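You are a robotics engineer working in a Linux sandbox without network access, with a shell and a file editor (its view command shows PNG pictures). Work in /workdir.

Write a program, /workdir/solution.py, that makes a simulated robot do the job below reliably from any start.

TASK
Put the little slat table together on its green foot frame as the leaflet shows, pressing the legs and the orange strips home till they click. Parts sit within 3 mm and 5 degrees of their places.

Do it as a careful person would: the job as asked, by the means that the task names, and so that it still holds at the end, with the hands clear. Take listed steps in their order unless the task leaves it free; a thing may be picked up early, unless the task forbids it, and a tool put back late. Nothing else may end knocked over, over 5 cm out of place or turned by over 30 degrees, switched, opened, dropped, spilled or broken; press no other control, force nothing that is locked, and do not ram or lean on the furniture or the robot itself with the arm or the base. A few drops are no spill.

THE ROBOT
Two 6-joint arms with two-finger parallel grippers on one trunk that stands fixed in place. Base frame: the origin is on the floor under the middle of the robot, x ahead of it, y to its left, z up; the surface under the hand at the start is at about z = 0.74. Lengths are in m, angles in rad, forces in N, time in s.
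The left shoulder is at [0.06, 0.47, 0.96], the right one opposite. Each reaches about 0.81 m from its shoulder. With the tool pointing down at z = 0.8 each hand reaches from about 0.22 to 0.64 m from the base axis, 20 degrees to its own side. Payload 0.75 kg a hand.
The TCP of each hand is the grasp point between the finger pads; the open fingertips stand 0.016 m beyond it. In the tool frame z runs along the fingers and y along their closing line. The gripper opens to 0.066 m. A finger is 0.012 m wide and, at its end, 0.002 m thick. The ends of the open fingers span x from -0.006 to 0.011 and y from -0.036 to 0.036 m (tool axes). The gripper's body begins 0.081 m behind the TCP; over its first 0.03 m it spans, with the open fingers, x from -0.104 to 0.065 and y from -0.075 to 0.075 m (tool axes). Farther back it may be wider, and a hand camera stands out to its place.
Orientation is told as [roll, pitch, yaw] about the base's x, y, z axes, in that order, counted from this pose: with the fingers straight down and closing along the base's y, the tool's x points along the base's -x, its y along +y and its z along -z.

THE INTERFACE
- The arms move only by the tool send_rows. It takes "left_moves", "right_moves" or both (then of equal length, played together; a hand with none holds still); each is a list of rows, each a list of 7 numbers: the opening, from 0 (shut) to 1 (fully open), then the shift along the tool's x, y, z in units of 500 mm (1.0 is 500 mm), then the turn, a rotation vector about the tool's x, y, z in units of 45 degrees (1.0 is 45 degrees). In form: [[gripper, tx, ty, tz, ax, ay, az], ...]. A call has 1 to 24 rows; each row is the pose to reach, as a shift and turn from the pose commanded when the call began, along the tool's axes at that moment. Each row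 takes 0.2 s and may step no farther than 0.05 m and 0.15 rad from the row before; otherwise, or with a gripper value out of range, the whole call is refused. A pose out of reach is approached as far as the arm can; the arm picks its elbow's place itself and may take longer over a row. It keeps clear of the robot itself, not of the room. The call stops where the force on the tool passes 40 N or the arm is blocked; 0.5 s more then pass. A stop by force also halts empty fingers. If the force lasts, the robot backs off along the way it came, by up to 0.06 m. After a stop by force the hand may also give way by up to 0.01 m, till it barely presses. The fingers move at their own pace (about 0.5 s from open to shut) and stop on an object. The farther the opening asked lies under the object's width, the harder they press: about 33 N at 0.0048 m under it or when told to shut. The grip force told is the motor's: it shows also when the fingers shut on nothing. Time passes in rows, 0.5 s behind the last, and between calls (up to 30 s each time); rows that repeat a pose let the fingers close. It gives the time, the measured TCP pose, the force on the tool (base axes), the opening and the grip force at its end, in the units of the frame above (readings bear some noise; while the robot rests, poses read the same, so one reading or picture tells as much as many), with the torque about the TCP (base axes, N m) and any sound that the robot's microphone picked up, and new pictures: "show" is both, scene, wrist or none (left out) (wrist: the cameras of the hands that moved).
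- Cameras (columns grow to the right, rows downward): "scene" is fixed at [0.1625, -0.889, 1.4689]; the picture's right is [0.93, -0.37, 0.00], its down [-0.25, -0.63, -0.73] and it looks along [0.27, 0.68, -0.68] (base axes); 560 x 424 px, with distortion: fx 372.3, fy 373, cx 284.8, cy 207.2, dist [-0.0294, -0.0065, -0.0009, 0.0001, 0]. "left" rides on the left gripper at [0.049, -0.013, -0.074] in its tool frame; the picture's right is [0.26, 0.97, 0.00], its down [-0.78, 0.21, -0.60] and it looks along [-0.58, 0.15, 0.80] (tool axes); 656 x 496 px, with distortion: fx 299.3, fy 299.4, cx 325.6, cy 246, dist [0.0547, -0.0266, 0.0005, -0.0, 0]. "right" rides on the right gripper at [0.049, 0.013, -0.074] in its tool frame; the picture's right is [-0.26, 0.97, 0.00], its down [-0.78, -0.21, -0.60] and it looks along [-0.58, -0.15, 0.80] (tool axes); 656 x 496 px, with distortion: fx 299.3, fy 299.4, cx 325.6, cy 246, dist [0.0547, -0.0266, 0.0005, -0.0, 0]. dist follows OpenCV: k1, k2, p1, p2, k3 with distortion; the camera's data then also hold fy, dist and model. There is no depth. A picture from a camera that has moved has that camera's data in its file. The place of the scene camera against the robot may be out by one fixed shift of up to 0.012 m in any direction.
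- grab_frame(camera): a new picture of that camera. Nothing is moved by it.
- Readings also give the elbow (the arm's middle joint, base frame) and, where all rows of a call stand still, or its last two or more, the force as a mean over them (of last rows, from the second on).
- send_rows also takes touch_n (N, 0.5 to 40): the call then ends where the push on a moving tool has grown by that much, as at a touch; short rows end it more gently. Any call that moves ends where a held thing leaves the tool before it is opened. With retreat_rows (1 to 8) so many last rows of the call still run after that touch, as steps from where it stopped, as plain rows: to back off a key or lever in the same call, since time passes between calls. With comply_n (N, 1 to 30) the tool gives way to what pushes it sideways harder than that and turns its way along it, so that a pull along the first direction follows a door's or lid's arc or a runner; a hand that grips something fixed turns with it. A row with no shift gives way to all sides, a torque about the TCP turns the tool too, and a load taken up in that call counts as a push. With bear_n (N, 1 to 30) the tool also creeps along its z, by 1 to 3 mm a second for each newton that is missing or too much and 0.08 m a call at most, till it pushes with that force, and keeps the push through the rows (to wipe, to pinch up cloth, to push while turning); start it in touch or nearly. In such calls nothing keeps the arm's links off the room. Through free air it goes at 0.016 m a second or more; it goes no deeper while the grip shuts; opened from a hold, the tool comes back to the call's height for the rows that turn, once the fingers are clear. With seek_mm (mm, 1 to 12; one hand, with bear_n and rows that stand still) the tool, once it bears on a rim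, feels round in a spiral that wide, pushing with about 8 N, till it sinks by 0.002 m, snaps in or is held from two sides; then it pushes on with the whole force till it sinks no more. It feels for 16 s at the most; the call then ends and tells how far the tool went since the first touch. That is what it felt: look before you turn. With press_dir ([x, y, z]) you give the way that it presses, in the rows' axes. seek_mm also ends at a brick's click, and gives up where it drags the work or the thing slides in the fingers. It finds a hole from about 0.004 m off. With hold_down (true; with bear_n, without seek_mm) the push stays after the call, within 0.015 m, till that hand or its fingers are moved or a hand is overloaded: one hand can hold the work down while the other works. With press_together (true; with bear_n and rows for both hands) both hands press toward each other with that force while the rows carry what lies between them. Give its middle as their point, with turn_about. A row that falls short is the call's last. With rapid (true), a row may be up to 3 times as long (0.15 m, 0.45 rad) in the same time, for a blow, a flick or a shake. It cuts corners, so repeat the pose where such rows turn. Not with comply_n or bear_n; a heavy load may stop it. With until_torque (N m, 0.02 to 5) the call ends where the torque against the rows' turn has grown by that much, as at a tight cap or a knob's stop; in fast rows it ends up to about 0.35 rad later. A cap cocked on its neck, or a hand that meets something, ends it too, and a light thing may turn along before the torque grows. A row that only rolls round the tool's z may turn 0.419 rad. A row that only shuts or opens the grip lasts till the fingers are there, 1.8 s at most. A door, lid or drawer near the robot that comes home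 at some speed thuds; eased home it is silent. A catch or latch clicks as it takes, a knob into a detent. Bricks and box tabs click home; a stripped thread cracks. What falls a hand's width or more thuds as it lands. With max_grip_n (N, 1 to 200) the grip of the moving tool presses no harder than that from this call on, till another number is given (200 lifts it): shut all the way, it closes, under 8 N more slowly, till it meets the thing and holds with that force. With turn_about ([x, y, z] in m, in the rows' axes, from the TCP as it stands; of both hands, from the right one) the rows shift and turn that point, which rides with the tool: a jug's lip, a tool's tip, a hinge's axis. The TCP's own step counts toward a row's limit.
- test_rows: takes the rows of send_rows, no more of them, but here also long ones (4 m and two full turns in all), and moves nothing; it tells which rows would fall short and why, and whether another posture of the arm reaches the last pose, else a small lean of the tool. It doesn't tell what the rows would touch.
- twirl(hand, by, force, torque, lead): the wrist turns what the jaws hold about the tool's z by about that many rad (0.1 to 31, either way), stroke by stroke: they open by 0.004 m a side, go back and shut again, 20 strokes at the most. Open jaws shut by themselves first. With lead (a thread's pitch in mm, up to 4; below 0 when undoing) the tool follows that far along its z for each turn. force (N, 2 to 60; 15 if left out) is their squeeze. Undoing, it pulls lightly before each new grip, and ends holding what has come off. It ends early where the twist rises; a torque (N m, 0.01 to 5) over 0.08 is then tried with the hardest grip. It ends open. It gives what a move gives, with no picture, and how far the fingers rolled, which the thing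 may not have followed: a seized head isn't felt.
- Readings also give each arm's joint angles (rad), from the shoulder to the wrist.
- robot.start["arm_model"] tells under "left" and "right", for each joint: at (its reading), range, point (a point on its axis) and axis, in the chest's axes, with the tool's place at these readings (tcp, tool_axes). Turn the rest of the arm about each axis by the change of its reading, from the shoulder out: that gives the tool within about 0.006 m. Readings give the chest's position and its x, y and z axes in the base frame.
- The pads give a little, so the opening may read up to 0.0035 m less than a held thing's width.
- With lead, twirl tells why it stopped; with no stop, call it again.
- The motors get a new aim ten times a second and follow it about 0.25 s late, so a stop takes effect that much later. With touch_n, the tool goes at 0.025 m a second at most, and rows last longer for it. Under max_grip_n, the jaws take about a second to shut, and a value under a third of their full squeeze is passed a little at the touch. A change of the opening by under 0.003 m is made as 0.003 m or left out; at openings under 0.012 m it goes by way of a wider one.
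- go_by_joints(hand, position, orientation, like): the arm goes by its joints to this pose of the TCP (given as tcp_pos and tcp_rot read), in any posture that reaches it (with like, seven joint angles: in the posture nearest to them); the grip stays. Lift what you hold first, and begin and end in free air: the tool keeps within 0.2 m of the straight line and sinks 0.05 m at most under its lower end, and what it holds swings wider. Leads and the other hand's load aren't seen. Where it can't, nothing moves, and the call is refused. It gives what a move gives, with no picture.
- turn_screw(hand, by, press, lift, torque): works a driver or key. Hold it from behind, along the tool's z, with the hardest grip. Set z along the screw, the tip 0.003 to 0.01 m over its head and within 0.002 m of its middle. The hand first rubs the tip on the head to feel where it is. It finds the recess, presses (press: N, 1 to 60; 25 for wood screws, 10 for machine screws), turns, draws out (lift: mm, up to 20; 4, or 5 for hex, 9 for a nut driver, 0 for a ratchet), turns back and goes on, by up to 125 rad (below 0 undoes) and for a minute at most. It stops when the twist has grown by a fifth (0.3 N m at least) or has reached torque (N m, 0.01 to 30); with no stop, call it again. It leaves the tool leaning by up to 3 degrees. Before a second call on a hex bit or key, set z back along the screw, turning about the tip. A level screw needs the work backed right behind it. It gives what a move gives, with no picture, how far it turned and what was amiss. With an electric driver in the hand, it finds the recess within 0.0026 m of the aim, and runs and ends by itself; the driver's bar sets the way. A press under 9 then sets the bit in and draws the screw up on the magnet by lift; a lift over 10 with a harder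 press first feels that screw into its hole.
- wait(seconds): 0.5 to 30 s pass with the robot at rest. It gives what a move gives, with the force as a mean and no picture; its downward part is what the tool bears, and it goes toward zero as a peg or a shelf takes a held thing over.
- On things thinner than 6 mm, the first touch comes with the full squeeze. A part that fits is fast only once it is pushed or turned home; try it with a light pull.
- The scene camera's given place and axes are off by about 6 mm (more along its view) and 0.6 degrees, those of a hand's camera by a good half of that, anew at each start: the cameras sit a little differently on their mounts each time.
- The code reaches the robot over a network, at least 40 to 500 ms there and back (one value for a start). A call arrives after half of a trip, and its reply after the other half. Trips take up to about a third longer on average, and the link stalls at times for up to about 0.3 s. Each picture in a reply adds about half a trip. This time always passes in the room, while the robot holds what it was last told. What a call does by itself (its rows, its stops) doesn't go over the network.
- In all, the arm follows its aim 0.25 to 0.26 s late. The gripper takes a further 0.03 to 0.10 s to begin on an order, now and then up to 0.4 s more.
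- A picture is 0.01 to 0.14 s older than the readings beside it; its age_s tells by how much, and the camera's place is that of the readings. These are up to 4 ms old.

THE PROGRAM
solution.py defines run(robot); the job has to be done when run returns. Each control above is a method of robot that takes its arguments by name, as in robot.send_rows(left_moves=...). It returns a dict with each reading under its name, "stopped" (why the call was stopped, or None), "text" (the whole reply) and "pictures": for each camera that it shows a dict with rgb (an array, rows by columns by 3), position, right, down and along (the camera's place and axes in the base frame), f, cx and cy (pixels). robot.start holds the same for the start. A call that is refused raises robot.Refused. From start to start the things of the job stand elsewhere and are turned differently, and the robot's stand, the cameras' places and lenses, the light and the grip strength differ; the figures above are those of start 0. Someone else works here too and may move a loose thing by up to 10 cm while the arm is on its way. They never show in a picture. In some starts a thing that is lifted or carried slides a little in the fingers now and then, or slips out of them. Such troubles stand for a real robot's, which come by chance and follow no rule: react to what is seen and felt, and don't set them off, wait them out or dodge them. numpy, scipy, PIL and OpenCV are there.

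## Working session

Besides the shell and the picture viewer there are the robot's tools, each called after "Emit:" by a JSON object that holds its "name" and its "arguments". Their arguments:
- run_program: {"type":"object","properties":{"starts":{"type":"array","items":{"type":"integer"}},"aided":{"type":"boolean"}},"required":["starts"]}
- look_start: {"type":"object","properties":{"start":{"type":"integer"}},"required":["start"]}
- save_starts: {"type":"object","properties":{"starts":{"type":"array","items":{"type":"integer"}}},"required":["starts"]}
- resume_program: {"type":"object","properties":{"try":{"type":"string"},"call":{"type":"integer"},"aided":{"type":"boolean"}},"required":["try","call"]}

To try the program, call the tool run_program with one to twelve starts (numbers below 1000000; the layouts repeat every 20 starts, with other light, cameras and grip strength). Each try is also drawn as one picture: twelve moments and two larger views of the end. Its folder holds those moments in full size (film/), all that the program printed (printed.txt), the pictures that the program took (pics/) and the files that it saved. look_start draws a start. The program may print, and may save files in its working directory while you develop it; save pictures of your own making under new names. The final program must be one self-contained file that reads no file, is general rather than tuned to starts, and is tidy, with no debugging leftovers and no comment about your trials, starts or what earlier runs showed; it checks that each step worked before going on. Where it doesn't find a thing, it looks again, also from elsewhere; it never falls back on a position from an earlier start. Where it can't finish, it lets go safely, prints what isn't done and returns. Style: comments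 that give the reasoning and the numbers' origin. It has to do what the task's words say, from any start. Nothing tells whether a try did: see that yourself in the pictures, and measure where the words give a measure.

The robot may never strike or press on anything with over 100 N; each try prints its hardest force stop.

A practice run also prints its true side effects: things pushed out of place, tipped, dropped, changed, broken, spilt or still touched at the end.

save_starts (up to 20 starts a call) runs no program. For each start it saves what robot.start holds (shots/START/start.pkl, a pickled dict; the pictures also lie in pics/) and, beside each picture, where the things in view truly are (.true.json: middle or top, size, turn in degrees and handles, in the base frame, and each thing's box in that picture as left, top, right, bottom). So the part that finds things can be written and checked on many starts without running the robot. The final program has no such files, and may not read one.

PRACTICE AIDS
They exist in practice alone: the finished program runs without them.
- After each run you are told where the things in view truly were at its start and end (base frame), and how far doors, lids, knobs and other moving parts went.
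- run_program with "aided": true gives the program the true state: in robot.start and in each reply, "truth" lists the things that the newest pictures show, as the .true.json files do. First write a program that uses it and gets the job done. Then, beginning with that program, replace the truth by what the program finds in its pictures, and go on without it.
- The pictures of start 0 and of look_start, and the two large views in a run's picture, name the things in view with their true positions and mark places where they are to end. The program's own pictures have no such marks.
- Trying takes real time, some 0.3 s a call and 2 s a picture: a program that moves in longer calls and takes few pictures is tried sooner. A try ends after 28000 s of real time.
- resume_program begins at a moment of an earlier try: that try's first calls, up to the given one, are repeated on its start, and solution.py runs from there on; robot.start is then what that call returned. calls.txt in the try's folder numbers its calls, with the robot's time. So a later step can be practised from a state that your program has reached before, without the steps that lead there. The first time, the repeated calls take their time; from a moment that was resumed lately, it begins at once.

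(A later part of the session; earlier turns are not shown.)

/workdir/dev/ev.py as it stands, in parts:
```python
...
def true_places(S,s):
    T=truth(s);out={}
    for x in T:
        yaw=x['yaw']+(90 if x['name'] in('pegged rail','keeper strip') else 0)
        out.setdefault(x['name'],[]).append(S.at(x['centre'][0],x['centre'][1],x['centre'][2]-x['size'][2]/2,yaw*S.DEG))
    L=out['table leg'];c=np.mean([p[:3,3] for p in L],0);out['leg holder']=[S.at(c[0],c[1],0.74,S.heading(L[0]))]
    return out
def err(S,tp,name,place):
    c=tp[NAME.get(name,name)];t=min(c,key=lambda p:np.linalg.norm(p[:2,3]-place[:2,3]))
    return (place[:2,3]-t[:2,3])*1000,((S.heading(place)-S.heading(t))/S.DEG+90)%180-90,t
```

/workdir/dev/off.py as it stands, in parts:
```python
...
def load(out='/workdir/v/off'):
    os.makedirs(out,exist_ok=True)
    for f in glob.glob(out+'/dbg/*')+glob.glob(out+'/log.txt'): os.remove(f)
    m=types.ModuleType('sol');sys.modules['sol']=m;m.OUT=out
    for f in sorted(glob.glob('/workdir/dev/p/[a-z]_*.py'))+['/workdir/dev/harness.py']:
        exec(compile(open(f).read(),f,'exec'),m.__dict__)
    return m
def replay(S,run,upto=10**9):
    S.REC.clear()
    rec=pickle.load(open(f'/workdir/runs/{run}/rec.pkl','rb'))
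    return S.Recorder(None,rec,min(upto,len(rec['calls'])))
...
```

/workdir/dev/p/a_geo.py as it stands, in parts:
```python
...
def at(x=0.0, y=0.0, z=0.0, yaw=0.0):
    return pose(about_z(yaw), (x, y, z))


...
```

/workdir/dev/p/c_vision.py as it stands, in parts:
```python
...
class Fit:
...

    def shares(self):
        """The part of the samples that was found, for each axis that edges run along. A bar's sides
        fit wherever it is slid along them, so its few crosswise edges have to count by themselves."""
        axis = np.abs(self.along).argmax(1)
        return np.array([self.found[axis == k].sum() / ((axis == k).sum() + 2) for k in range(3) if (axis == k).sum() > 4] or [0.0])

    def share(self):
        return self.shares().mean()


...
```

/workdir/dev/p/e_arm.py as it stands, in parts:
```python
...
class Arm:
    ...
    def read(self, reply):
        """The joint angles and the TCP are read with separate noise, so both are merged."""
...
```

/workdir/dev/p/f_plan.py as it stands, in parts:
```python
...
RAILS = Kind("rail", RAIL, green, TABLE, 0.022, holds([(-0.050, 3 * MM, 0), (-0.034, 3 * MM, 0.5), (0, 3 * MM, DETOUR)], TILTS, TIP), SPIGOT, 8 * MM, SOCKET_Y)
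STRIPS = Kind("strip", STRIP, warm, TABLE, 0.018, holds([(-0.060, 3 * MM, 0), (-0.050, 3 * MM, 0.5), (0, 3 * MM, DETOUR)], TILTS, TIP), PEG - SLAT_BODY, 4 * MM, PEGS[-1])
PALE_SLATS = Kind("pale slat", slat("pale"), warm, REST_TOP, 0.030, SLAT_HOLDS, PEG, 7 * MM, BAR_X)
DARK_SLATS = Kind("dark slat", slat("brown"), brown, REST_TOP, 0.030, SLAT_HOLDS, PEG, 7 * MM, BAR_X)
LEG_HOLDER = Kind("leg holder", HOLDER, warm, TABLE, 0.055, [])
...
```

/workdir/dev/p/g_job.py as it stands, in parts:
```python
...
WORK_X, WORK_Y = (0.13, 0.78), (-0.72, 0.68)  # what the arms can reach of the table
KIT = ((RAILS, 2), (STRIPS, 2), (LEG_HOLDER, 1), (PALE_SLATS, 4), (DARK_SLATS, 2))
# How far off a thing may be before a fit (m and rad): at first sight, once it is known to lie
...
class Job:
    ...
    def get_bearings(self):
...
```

```bash
cd /workdir/runs; cat ../dev/mm.py; python ../dev/mm.py /tmp/a.jpg 3 0.6 0 020_start315/dbg/0{10,12,14}.jpg 020_start309/dbg/039.jpg 020_start312/dbg/015.jpg 020_start309/dbg/158.jpg; grep -B8 "TROUBLE the leg" 020_start309/log.txt 020_start312/log.txt | grep -v nudge | cut -c1-200; grep -v nudge 020_start316/log.txt | sed -n 15,60p | cut -c1-200
```

```text
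import sys,cv2,numpy as np
# usage: mm.py out cols scale rot files...
out,cols,sc,rot=sys.argv[1],int(sys.argv[2]),float(sys.argv[3]),int(sys.argv[4])
ims=[]
for f in sys.argv[5:]:
    im=cv2.imread(f)
    if rot: im=im[::-1,::-1].copy()
    im=cv2.resize(im,(int(656*sc),int(496*sc)),interpolation=cv2.INTER_CUBIC if sc>=1 else cv2.INTER_AREA)
    cv2.putText(im,f.split('/')[-1][:-4],(5,18),0,0.6,(0,255,255),2)
    ims.append(im)
while len(ims)%cols: ims.append(ims[0]*0)
cv2.imwrite(out,np.vstack([np.hstack(ims[i:i+cols]) for i in range(0,len(ims),cols)]))
020_start309/log.txt-#187 push 12 [0.1 0.1 -0.4] [4.0 2.3 15.2] 
020_start309/log.txt-#188 push 18 [-2.5 -2.1 -3.2] [-0.2 -0.8 17.3] 
020_start309/log.txt-#189 SOUND ['heard: snap'] 
020_start309/log.txt-#189 push 22 [-1.4 -1.1 -4.0] [3.3 3.3 19.2] 
020_start309/log.txt-#190 push 26 [-1.4 -1.1 -4.0] [4.5 3.4 23.4] 
020_start309/log.txt-#193 CHECKPOINT 
020_start309/log.txt-#193 HOLD leg 0.1 right [3.4 0.0] 
020_start309/log.txt-#195 look leg 78 [33.3 0.0 46.6] [0.7 1.0 0.3 -0.6 0.8 0.0] [039]
020_start309/log.txt:#195 TROUBLE the leg is not where it was 
--
020_start312/log.txt-#83 push 5 [-0.0 0.2 -0.1] [3.4 3.9 7.1] 
020_start312/log.txt-#84 push 9 [-0.0 -0.2 -0.3] [0.5 -0.5 13.3] 
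020_start312/log.txt-#85 push 13 [-0.5 -0.6 -0.5] [-0.3 0.3 16.8] 
020_start312/log.txt-#86 SOUND ['heard: snap'] 
020_start312/log.txt-#86 push 17 [-1.4 -1.5 -2.9] [7.3 8.3 16.4] 
020_start312/log.txt-#89 CHECKPOINT 
020_start312/log.txt-#89 HOLD leg 1.9 right [-5.2 -523.6] 
020_start312/log.txt-#91 look leg 77 [0.0 15.4 43.9] [-0.6 0.6 -0.1 0.0 -0.1 -0.0] [015]
020_start312/log.txt:#91 TROUBLE the leg is not where it was 
#35 site 277 23.5 
#35 SITE [300.6 -64.3] -0.11317684022131268 [332.0 -62.0] 110.0 ['rail'] 
#35 spot 102 0.5 [440.0 -385.0] 
#35 HOLD rail 0.7 right [-45.2 87.3] 
#39 look rail 294 [98.1 93.9] [0.4 0.7 0.6 -2.9 -1.8 -0.2] [002]
#41 look rail 293 [89.4 95.1] [-0.1 -0.2 0.3 -1.5 0.6 0.5] [003]
#43 look rail 290 [77.7 88.6] [-0.1 0.1 -0.2 -0.5 1.5 1.1] [004]
#46 gripped 21.2 [-0.4 0.7 -0.0 -2.7 -2.1 -0.6] 
#48 STOPPED stopped in row 1 (right hand): the held thing left the tool; the commanded pose is now the measured one 
#48 TROUBLE the right arm stopped: stopped in row 1 (right hand): the held thing left the tool; the commanded pose is now the measured one 
#54 top [005]
#54 search rail 0.87 [373.0 -210.0] 0 1 
#54 again rail [371.1 -210.0 739.9 2.9 -3.5 -4.0] [006]
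#54 spot 102 0.5 [440.0 -385.0] 
#54 HOLD rail 0.2 right [-45.2 87.3] 
#56 look rail 293 [98.6 96.3] [0.8 0.4 0.9 -3.5 -1.5 0.6] [007]
#58 look rail 294 [82.4 91.5] [-0.4 -0.1 -0.1 0.5 0.5 1.1] [008]
#60 look rail 291 [80.9 88.8] [0.2 0.4 0.5 1.6 0.4 -0.4] [009]
#62 gripped 20.9 [0.8 -0.4 -0.1 0.9 2.8 -0.0] 
#65 in hand rail 256 [72.5 83.3] [-0.2 -0.1 -0.7 -0.9 -4.2 -4.3] [010]
#68 laid [-0.9 -0.5 -1.5 0.7 3.4 0.3] 
#70 HOLD foot frame 0.5 right [3.4 0.0] 
#73 look foot frame 171 [68.5 42.1 77.8] [0.7 0.5 -0.3 0.1 0.7 1.6] [011]
#75 look foot frame 166 [65.7 25.5 77.8] [0.8 -0.1 -0.0 -1.3 -0.5 -2.6] [012]
#77 look foot frame 163 [68.9 42.6 77.8] [-0.4 0.4 0.3 -0.5 2.4 -0.0] [013]
#79 gripped 21.6 [1.6 -0.2 -0.0 5.7 3.7 0.3] 
#82 STOPPED stopped in row 10 (right hand): the held thing left the tool; the commanded pose is now the measured one 
#82 SOUND ['heard: thud'] 
#82 TROUBLE the right arm stopped: stopped in row 10 (right hand): the held thing left the tool; the commanded pose is now the measured one 
#88 top [014]
#88 search foot frame 0.53 [334.0 -63.0] 110 1 
#88 again foot frame [333.1 -63.3 738.6 10.6 1.5 1919.7] [015]
#88 HOLD foot frame 0.5 right [3.4 0.0] 
#90 look foot frame 171 [83.8 59.6 77.8] [-0.6 0.7 -0.0 1.8 0.4 -2.4] [016]
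#92 look foot frame 167 [74.3 34.5 77.8] [0.5 0.2 0.9 2.0 0.1 0.9] [017]
#94 look foot frame 166 [75.0 41.8 66.7] [0.1 0.1 -0.2 1.2 -0.6 0.4] [018]
#96 gripped 21.6 [-0.2 0.1 -0.7 -2.4 -0.4 -3.1] 
#97 STOPPED stopped in row 4 (right hand): the held thing left the tool; the commanded pose is now the measured one 
#97 TROUBLE the right arm stopped: stopped in row 4 (right hand): the held thing left the tool; the commanded pose is now the measured one 
#103 top [019]
#103 search foot frame 0.55 [328.0 -69.0] 110 1 
#103 again foot frame [329.7 -68.7 738.3 15.1 -4.0 1920.2] [020]
#103 HOLD foot frame 0.5 right [3.4 0.0] 
#105 look foot frame 172 [86.5 56.9 77.8] [-0.2 0.7 -0.4 2.2 2.4 -2.8] [021]
#107 look foot frame 166 [75.0 61.8 77.8] [-0.3 0.2 0.4 2.8 -0.0 1.0] [022]
#109 look foot frame 165 [80.6 59.3 77.8] [1.7 -0.3 -1.6 1.5 -0.3 -1.8] [023]
```

View /tmp/a.jpg

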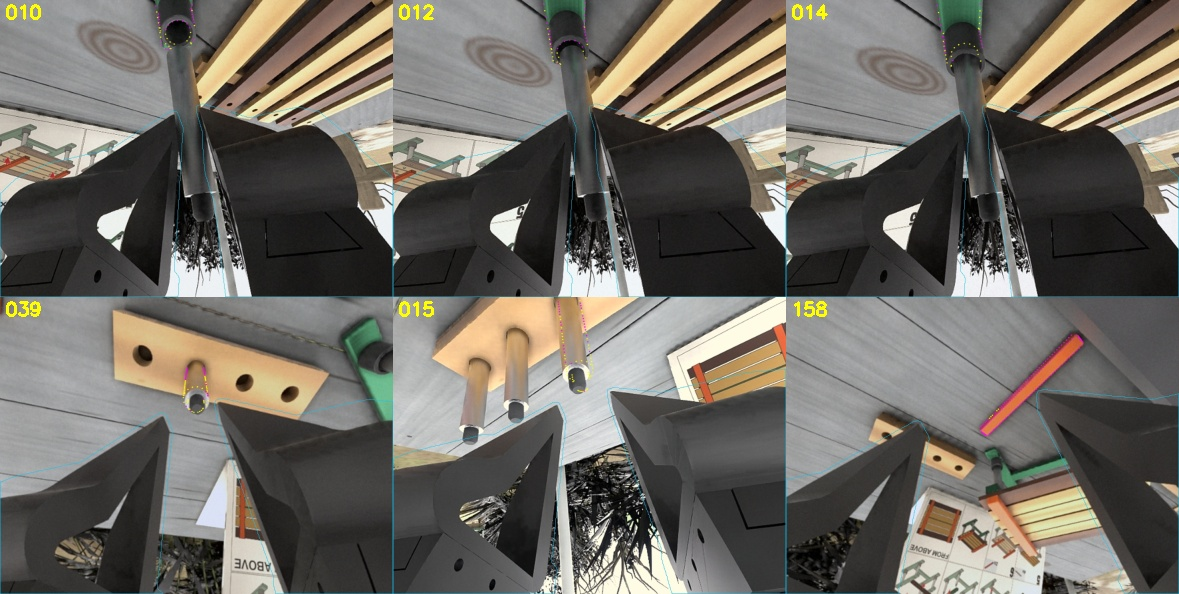

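```bash
cd /workdir/runs; for r in 019_* 020_*; do echo -n "$r: "; grep "in hand" $r/log.txt | python3 -c "
import sys,re
for l in sys.stdin:
    A=[list(map(float,x.split())) for x in re.findall(r'\[([-\d\. ]+)\]',l) if '.' in x]
    v=A[1]
    if abs(v[0])>2.5 or abs(v[2])>2.2 or abs(v[4])>30 or sum(A[0])/len(A[0])<45: print(l.split()[0],l.split()[3],round(sum(A[0])/len(A[0])),'x%.0f z%.0f p%.0f;'%(v[0],v[2],v[4]),end=' ')
print()"; done; cat > /tmp/slip.py <<'E'
import pickle,sys,numpy as np,glob,re
np.set_printoptions(precision=3,suppress=True)
for d in sys.argv[1:]:
    R=pickle.load(open(d+'/rec.pkl','rb'))['calls']
    for i,(n,k,r) in enumerate(R):
        if r.get('stopped') and 'left the tool' in r['stopped']:
            s='left' if 'left_moves' in k else 'right'
            j=i
            while R[j][0]!='send_rows' or R[j][1].get(s+'_moves',[[1]])[0][0]==0: j-=1
            print(d,i,'gripped at',j+1,np.array(R[j+1][2][s+'_tcp_pos']),'lost at',np.array(r[s+'_tcp_pos']),'dt %.1f'%(r['time_s']-R[j+1][2]['time_s']),r[s+'_gripper_width'],r.get('heard'))
E
python /tmp/slip.py 019_* 020_*
```

```text
019_start101: #259 rail 82 x-0 z-1 p43; 
019_start118: #50 strip 31 x0 z-0 p-5; #253 rail 82 x-0 z-0 p79; #312 dark 72 x0 z-0 p80; 
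019_start200: 
019_start204: #310 dark 81 x1 z-1 p78; #316 dark 64 x-0 z1 p-34; #501 strip 41 x-0 z-0 p2; 
019_start210: #145 leg 76 x-0 z0 p32; #181 leg 62 x0 z0 p30; #184 leg 65 x-1 z0 p34; 
019_start213: 
020_start302: #76 leg 45 x0 z-0 p9; #247 rail 89 x0 z-0 p52; #326 dark 79 x0 z-1 p31; #542 strip 93 x-0 z-0 p51; 
020_start303: 
020_start305: #56 foot 45 x-0 z-0 p8; #394 pale 92 x0 z0 p39; #519 strip 55 x-1 z-0 p35; 
020_start306: 
020_start307: 
020_start308: 
020_start309: 
020_start311: #107 leg 42 x0 z-0 p-3; 
020_start312: 
020_start314: 
020_start315: #49 foot 52 x0 z-2 p70; 
020_start316: #136 leg 41 x0 z-0 p0; #138 leg 40 x0 z-0 p-1; #366 dark 70 x-0 z-1 p103; #371 dark 80 x0 z0 p-49; #578 strip 73 x0 z-0 p48; Traceback (most recent call last):
  File "/tmp/slip.py", line 10, in <module>
    print(d,i,'gripped at',j+1,np.array(R[j+1][2][s+'_tcp_pos']),'lost at',np.array(r[s+'_tcp_pos']),'dt %.1f'%(r['time_s']-R[j+1][2]['time_s']),r[s+'_gripper_width'],r.get('heard'))
                                        ~~~~~~~~~^^^^^^^^^^^^^^
KeyError: 'left_tcp_pos'
```

```bash
cd /workdir/runs; sed -i "s/np.array(R\[j+1\]\[2\]\[s+'_tcp_pos'\])/np.array(R[j+1][2][s+'_tcp_pos'])/; s/while R\[j\]\[0\]!='send_rows' or R\[j\]\[1\].get(s+'_moves',\[\[1\]\])\[0\]\[0\]==0: j-=1/while R[j][0]!='send_rows' or R[j][1].get(s+'_moves',[[1]])[0][0]==0: j-=1\n            while R[j+1][0]!='send_rows': j+=1/" /tmp/slip.py; python /tmp/slip.py 019_* 020_*; grep -v nudge 020_start303/log.txt | awk '{n=substr($1,2)+0} n>=455 && n<=500' | cut -c1-170
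```

```text
019_start118 368 gripped at 367 [0.32  0.19  0.771] lost at [0.323 0.185 0.809] dt 2.8 0.0 None
019_start118 387 gripped at 386 [0.316 0.188 0.772] lost at [0.315 0.187 0.802] dt 2.3 0.0 None
019_start200 452 gripped at 450 [0.453 0.261 0.772] lost at [0.451 0.261 0.895] dt 2.9 0.0 None
020_start305 297 gripped at 296 [0.344 0.377 0.771] lost at [0.348 0.376 0.807] dt 2.1 0.0 None
020_start309 360 gripped at 358 [0.263 0.31  0.769] lost at [0.279 0.299 0.948] dt 3.7 0.0 None
020_start316 47 gripped at 45 [ 0.329 -0.211  0.758] lost at [ 0.331 -0.209  0.791] dt 2.4 0.0 None
020_start316 81 gripped at 78 [ 0.308 -0.062  0.756] lost at [ 0.333 -0.057  0.81 ] dt 9.5 0.0 thud
020_start316 96 gripped at 95 [ 0.334 -0.059  0.757] lost at [ 0.333 -0.062  0.78 ] dt 2.2 0.0 None
#455 engaged [-0.9 -0.0 1.0 2.5 -6.4 1.4] [-7.1 -6.3 2.5] 
#456 in hand strip 129 [95.9 83.3] [0.0 0.0 0.3 -8.3 -0.1 -0.7] [139]
#456 table 149 [41.3 59.2] [0.4 0.8 0.6 3.1 -0.8 1.2] [140]
#456 holes [0.4 0.6 -0.6 0.4 0.0 -2.2] 
#458 engaged [-1.3 -0.2 1.3 -5.1 -10.2 -0.5] [-7.6 -8.8 2.5] 
#459 in hand strip 128 [95.8 83.3] [0.0 -0.0 0.1 -4.5 -1.6 0.0] [141]
#459 table 151 [43.0 72.9] [0.3 0.7 0.2 2.0 -0.2 1.3] [142]
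#459 holes [0.8 0.5 -0.3 0.8 0.4 -2.1] 
#461 in hand strip 128 [91.7 83.3] [0.0 -0.0 0.1 -2.1 -1.9 -0.2] [143]
#461 table 154 [50.0 78.0] [-0.1 -0.2 -0.2 1.2 0.9 2.5] [144]
#463 hover [-0.4 0.3 -3.7 7.5 -4.9 -1.4] 
#467 engaged [-0.4 -0.8 0.6 3.8 -2.5 -1.2] [-4.9 -5.0 2.1] 
#468 in hand strip 129 [94.2 83.3] [0.0 -0.0 -0.0 -1.3 -0.8 -0.5] [145]
#468 table 149 [50.5 72.9] [-0.2 0.4 0.0 0.7 0.2 0.5] [146]
#468 holes [0.1 0.5 -0.4 0.1 0.5 -0.8] 
#470 engaged [-0.4 -0.3 0.7 6.0 -0.7 -0.2] [-1.8 -0.4 4.8] 
#471 in hand strip 129 [95.0 83.3] [-0.0 0.0 -0.1 -0.3 0.3 -0.0] [147]
#471 table 150 [50.5 73.5] [0.2 0.1 0.0 0.9 0.3 -0.2] [148]
#471 holes [0.4 0.5 -0.6 0.4 0.5 -1.0] 
#475 in hand strip 126 [81.4 83.3] [0.0 -0.0 0.2 -0.2 -6.4 0.2] [149]
#475 table 155 [50.5 82.0] [-0.2 -0.0 0.1 0.7 0.4 0.7] [150]
#479 hover [-0.2 -0.3 -1.9 5.0 -0.6 1.1] 
#483 engaged [-0.7 -0.1 0.2 7.1 -0.6 0.3] [-1.9 -1.1 1.9] 
#484 in hand strip 128 [88.3 83.3] [0.0 -0.0 0.0 0.2 2.0 -0.8] [151]
#484 table 146 [70.3 85.7] [-0.2 -0.1 0.5 -3.5 -0.1 -1.2] [152]
#484 holes [0.5 -0.2 -0.9 0.5 -0.2 -0.7] 
#486 engaged [-0.8 0.4 1.2 6.9 1.4 0.1] [-1.5 -1.0 3.3] 
#487 in hand strip 129 [94.2 83.3] [-0.0 0.0 -0.1 0.1 3.6 -0.4] [153]
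#487 table 145 [74.3 85.4] [0.1 0.0 -0.0 -1.8 0.9 -0.9] [154]
#487 holes [0.6 -0.3 -1.4 0.6 -0.2 -1.4] 
#490 in hand strip 129 [92.6 83.3] [-0.0 -0.0 -0.1 0.2 -0.4 -0.3] [155]
#490 table 156 [75.5 72.0] [0.3 -1.1 0.2 -0.9 1.0 -1.3] [156]
#490 hover [-0.0 -0.4 -2.5 0.8 -6.1 -2.4] 
#494 engaged [-1.0 0.2 1.3 2.4 -6.2 0.6] [-6.7 -6.4 1.5] 
#495 in hand strip 129 [92.6 83.3] [0.0 0.0 0.1 -0.0 -3.5 0.1] [157]
#495 table 148 [73.8 87.8] [-0.0 0.5 0.1 -0.4 -0.2 0.0] [158]
#495 holes [0.5 -0.2 -0.9 0.5 -0.3 -1.3] 
#497 engaged [-0.6 0.2 1.4 2.2 -2.5 0.4] [-3.6 -3.7 2.5] 
#498 in hand strip 129 [94.2 83.3] [-0.0 -0.0 -0.1 -0.1 1.5 -0.1] [159]
#498 table 148 [77.7 79.6] [-0.1 -0.0 -0.1 -0.2 0.4 -0.2] [160]
#498 holes [0.6 -0.2 -1.0 0.6 -0.3 -1.6] 
#498 TROUBLE the strip does not go onto its seat 
```

```bash
cd /workdir/dev; cat ev.py; cat off.py | head -40; grep -E "search|again" ../runs/020_start315/log.txt | tail -8; python mm.py /tmp/a.jpg 3 0.6 0 ../runs/020_start307/dbg/003.jpg ../runs/020_start315/dbg/02{3,4}.jpg
```

```text
import sys;sys.path.insert(0,'/workdir/dev')
from off import *
NAME={'rail':'pegged rail','strip':'keeper strip','holder':'leg holder','frame':'foot frame','leg':'table leg'}
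def true_places(S,s):
    T=truth(s);out={}
    for x in T:
        yaw=x['yaw']+(90 if x['name'] in('pegged rail','keeper strip') else 0)
        out.setdefault(x['name'],[]).append(S.at(x['centre'][0],x['centre'][1],x['centre'][2]-x['size'][2]/2,yaw*S.DEG))
    L=out['table leg'];c=np.mean([p[:3,3] for p in L],0);out['leg holder']=[S.at(c[0],c[1],0.74,S.heading(L[0]))]
    return out
def err(S,tp,name,place):
    c=tp[NAME.get(name,name)];t=min(c,key=lambda p:np.linalg.norm(p[:2,3]-place[:2,3]))
    return (place[:2,3]-t[:2,3])*1000,((S.heading(place)-S.heading(t))/S.DEG+90)%180-90,t
"""offline helpers: load all parts + harness as a module, replay a record"""
import sys,types,glob,pickle,os,json
import numpy as np,cv2
def load(out='/workdir/v/off'):
    os.makedirs(out,exist_ok=True)
    for f in glob.glob(out+'/dbg/*')+glob.glob(out+'/log.txt'): os.remove(f)
    m=types.ModuleType('sol');sys.modules['sol']=m;m.OUT=out
    for f in sorted(glob.glob('/workdir/dev/p/[a-z]_*.py'))+['/workdir/dev/harness.py']:
        exec(compile(open(f).read(),f,'exec'),m.__dict__)
    return m
def replay(S,run,upto=10**9):
    S.REC.clear()
    rec=pickle.load(open(f'/workdir/runs/{run}/rec.pkl','rb'))
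    return S.Recorder(None,rec,min(upto,len(rec['calls'])))
def truth(s):
    allt={}
    for c in ['scene','left','right']:
        for x in json.load(open(f'/workdir/shots/{s%20}/pics/000_{c}.true.json'))['things']:
            allt[(x['name'],tuple(x['centre']))]=x
    return list(allt.values())
def tile(ims,cols,out):
    ims=list(ims)
    while len(ims)%cols: ims.append(ims[0]*0)
    cv2.imwrite(out,np.vstack([np.hstack(ims[i:i+cols]) for i in range(0,len(ims),cols)]))
#93 search leg holder 0.68 [502.0 -261.0] 92 0 
#93 search leg holder 0.15 [769.0 -84.0] 20 0 
#93 search leg holder 0.1 [778.0 -147.0] 6 0 
#95 search leg holder 0.68 [502.0 -261.0] 92 1 
#95 again leg holder [497.8 -259.3 740.5 0.9 9.1 1600.1] [021]
#101 search leg holder 0.68 [502.0 -261.0] 92 0 
#101 search leg holder 0.14 [769.0 -84.0] 20 1 
#101 again leg holder [768.7 -81.0 738.3 -7.8 25.0 316.3] [024]
```

View /tmp/a.jpg

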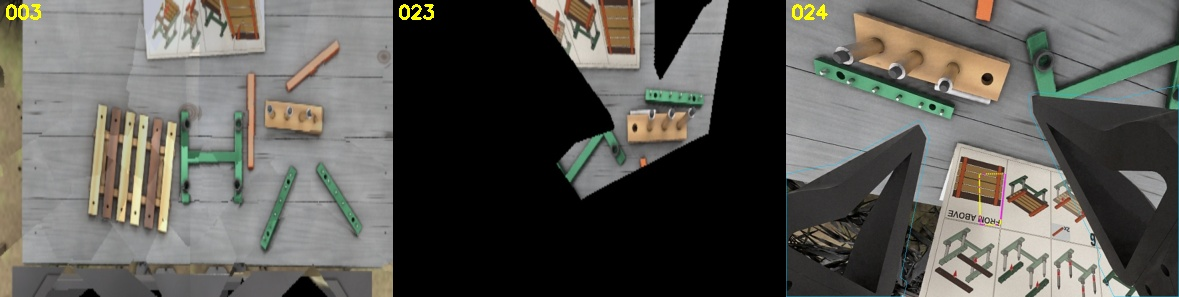

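```bash
cd /workdir/dev; cat > t_search.py <<'E'
import sys,time,re,collections;sys.path.insert(0,'/workdir/dev')
from ev import *
k=int(sys.argv[1]);S=load('/workdir/v/off%d'%k)
runs=sorted(os.path.basename(d) for p in sys.argv[2:] for d in glob.glob('/workdir/runs/'+p))[k::2]
for run in runs:
    s=int(run.split('start')[1]);tp=true_places(S,s);r=replay(S,run,35);job=S.Job(r);rows=[]
    sight=job.sight;last=[0]
    def log(*a,**kw):
        if a[0]=='search':
            name={'leg holder':'holder'}.get(a[1],a[1]);e,_,_=err(S,tp,name,S.at(*(a[3]/1000)))
            print(run,a[1].replace(' ','_'),a[2],'OK' if np.hypot(*e)<20 else 'FALSE',a[5],'|',' '.join('%d/%d'%(100*f.found.mean(),100*f.share()) for f in FITS),flush=True);FITS.clear()
    S.log=log;FITS=[];fm=S._fit_model
    def fit_model(*a):
        f=fm(*a)
        if a[1][0].size[0]!=0.19: FITS.append(f)
        return f
    S.fit_model=fit_model
    try: job.get_bearings()
    except Exception as e: print(run,'EXC',repr(e)[:60])
E
python - <<'E'
def sub(f,a,b,n=1):
    s=open('p/'+f).read(); assert s.count(a)==1,(f,a,s.count(a)); open('p/'+f,'w').write(s.replace(a,b))
sub('g_job.py','KIT = ((RAILS, 2), (STRIPS, 2), (LEG_HOLDER, 1), (PALE_SLATS, 4), (DARK_SLATS, 2))','# What to search for. Of things alike in colour the larger come first, as a smaller one fits inside them.\nKIT = ((RAILS, 2), (PALE_SLATS, 4), (LEG_HOLDER, 1), (STRIPS, 2), (DARK_SLATS, 2))')
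sub('c_vision.py','''    def shares(self):
        """The part of the samples that was found, for each axis that edges run along. A bar's sides
        fit wherever it is slid along them, so its few crosswise edges have to count by themselves."""
        axis = np.abs(self.along).argmax(1)
        return np.array([self.found[axis == k].sum() / ((axis == k).sum() + 2) for k in range(3) if (axis == k).sum() > 4] or [0.0])

    def share(self):
        return self.shares().mean()
''','''    def counts(self):
        """How many samples were found and how many are in view, for each axis that edges run along."""
        axis = np.abs(self.along).argmax(1)
        return np.bincount(axis, self.found, 3), np.bincount(axis, minlength=3)

    def shares(self):
        found, count = self.counts()
        return found / (count + 2)

    def share(self):
        """The part of the samples that was found. A bar's sides fit wherever it is slid along them,
        so its few crosswise edges have to count about as much."""
        found, count = self.counts()
        return np.average(found / (count + 2), weights=np.minimum(count, 12) + 1e-9)
''')
E
(python t_search.py 0 '019_*' '020_*' > /tmp/s0 2>&1 & python t_search.py 1 '019_*' '020_*' > /tmp/s1 2>&1; wait); cat /tmp/s0 /tmp/s1 > /tmp/s; grep -E "FALSE|EXC|Trace" /tmp/s; for k in rail pale_slat leg_holder strip dark_slat; do grep " $k .* OK" /tmp/s | sort -k3,3n | head -4; done
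```

```text
019_start101 EXC Trouble("the robot refused a move: 'NoneType' object has no 
020_start307 strip 0.22 FALSE 0 | 24/37 23/22 22/27 19/24 16/20 8/8 22/22 17/17
020_start307 strip 0.21 FALSE 0 | 28/29
020_start307 strip 0.16 FALSE 0 | 16/11 22/25
020_start307 EXC Trouble("the robot refused a move: 'NoneType' object has no 
020_start309 EXC Trouble("the robot refused a move: 'NoneType' object has no 
020_start311 EXC Trouble("the robot refused a move: 'NoneType' object has no 
020_start314 EXC Trouble("the robot refused a move: 'NoneType' object has no 
019_start210 rail 0.71 OK 5 | 100/96 99/98 94/93 94/92 89/82
020_start312 rail 0.75 OK 5 | 100/96 97/96 99/95 67/60 85/74
020_start316 rail 0.79 OK 7 | 99/97 98/94 99/96 97/95 87/83 92/90 97/93
019_start204 rail 0.81 OK 6 | 95/92 98/96 94/92 77/74 92/90 96/94
019_start118 pale_slat 0.46 OK 4 | 100/96 93/86 98/94 98/96
020_start307 pale_slat 0.5 OK 3 | 100/96 94/92 98/95
020_start307 pale_slat 0.58 OK 4 | 100/96 93/83 100/96 100/91
019_start200 pale_slat 0.68 OK 5 | 94/89 99/96 100/93 99/96 97/86
019_start118 leg_holder 0.57 OK 5 | 87/87 62/55 89/83 96/84 77/76
019_start210 leg_holder 0.6 OK 5 | 85/83 23/41 88/87 85/79 96/88 60/61
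020_start312 leg_holder 0.63 OK 6 | 85/81 78/70 87/87 88/85 100/88 75/71
020_start315 leg_holder 0.63 OK 6 | 93/85 93/89 89/86 79/75 96/88 89/85
019_start118 strip 0.7 OK 3 | 96/89 94/88 88/77
020_start315 strip 0.78 OK 4 | 91/89 100/91 99/92 100/97
020_start307 strip 0.79 OK 8 | 100/91 100/91 95/82 99/95 98/93 98/92 92/86 92/83
020_start302 strip 0.86 OK 3 | 76/79 100/93 99/89
019_start118 dark_slat 0.59 OK 3 | 65/75 66/73 78/82
020_start307 dark_slat 0.61 OK 5 | 79/78 69/77 57/55 74/79 62/61
020_start303 dark_slat 0.65 OK 4 | 58/66 68/73 75/81 73/78
020_start315 dark_slat 0.65 OK 4 | 61/67 73/74 72/69 77/82
```

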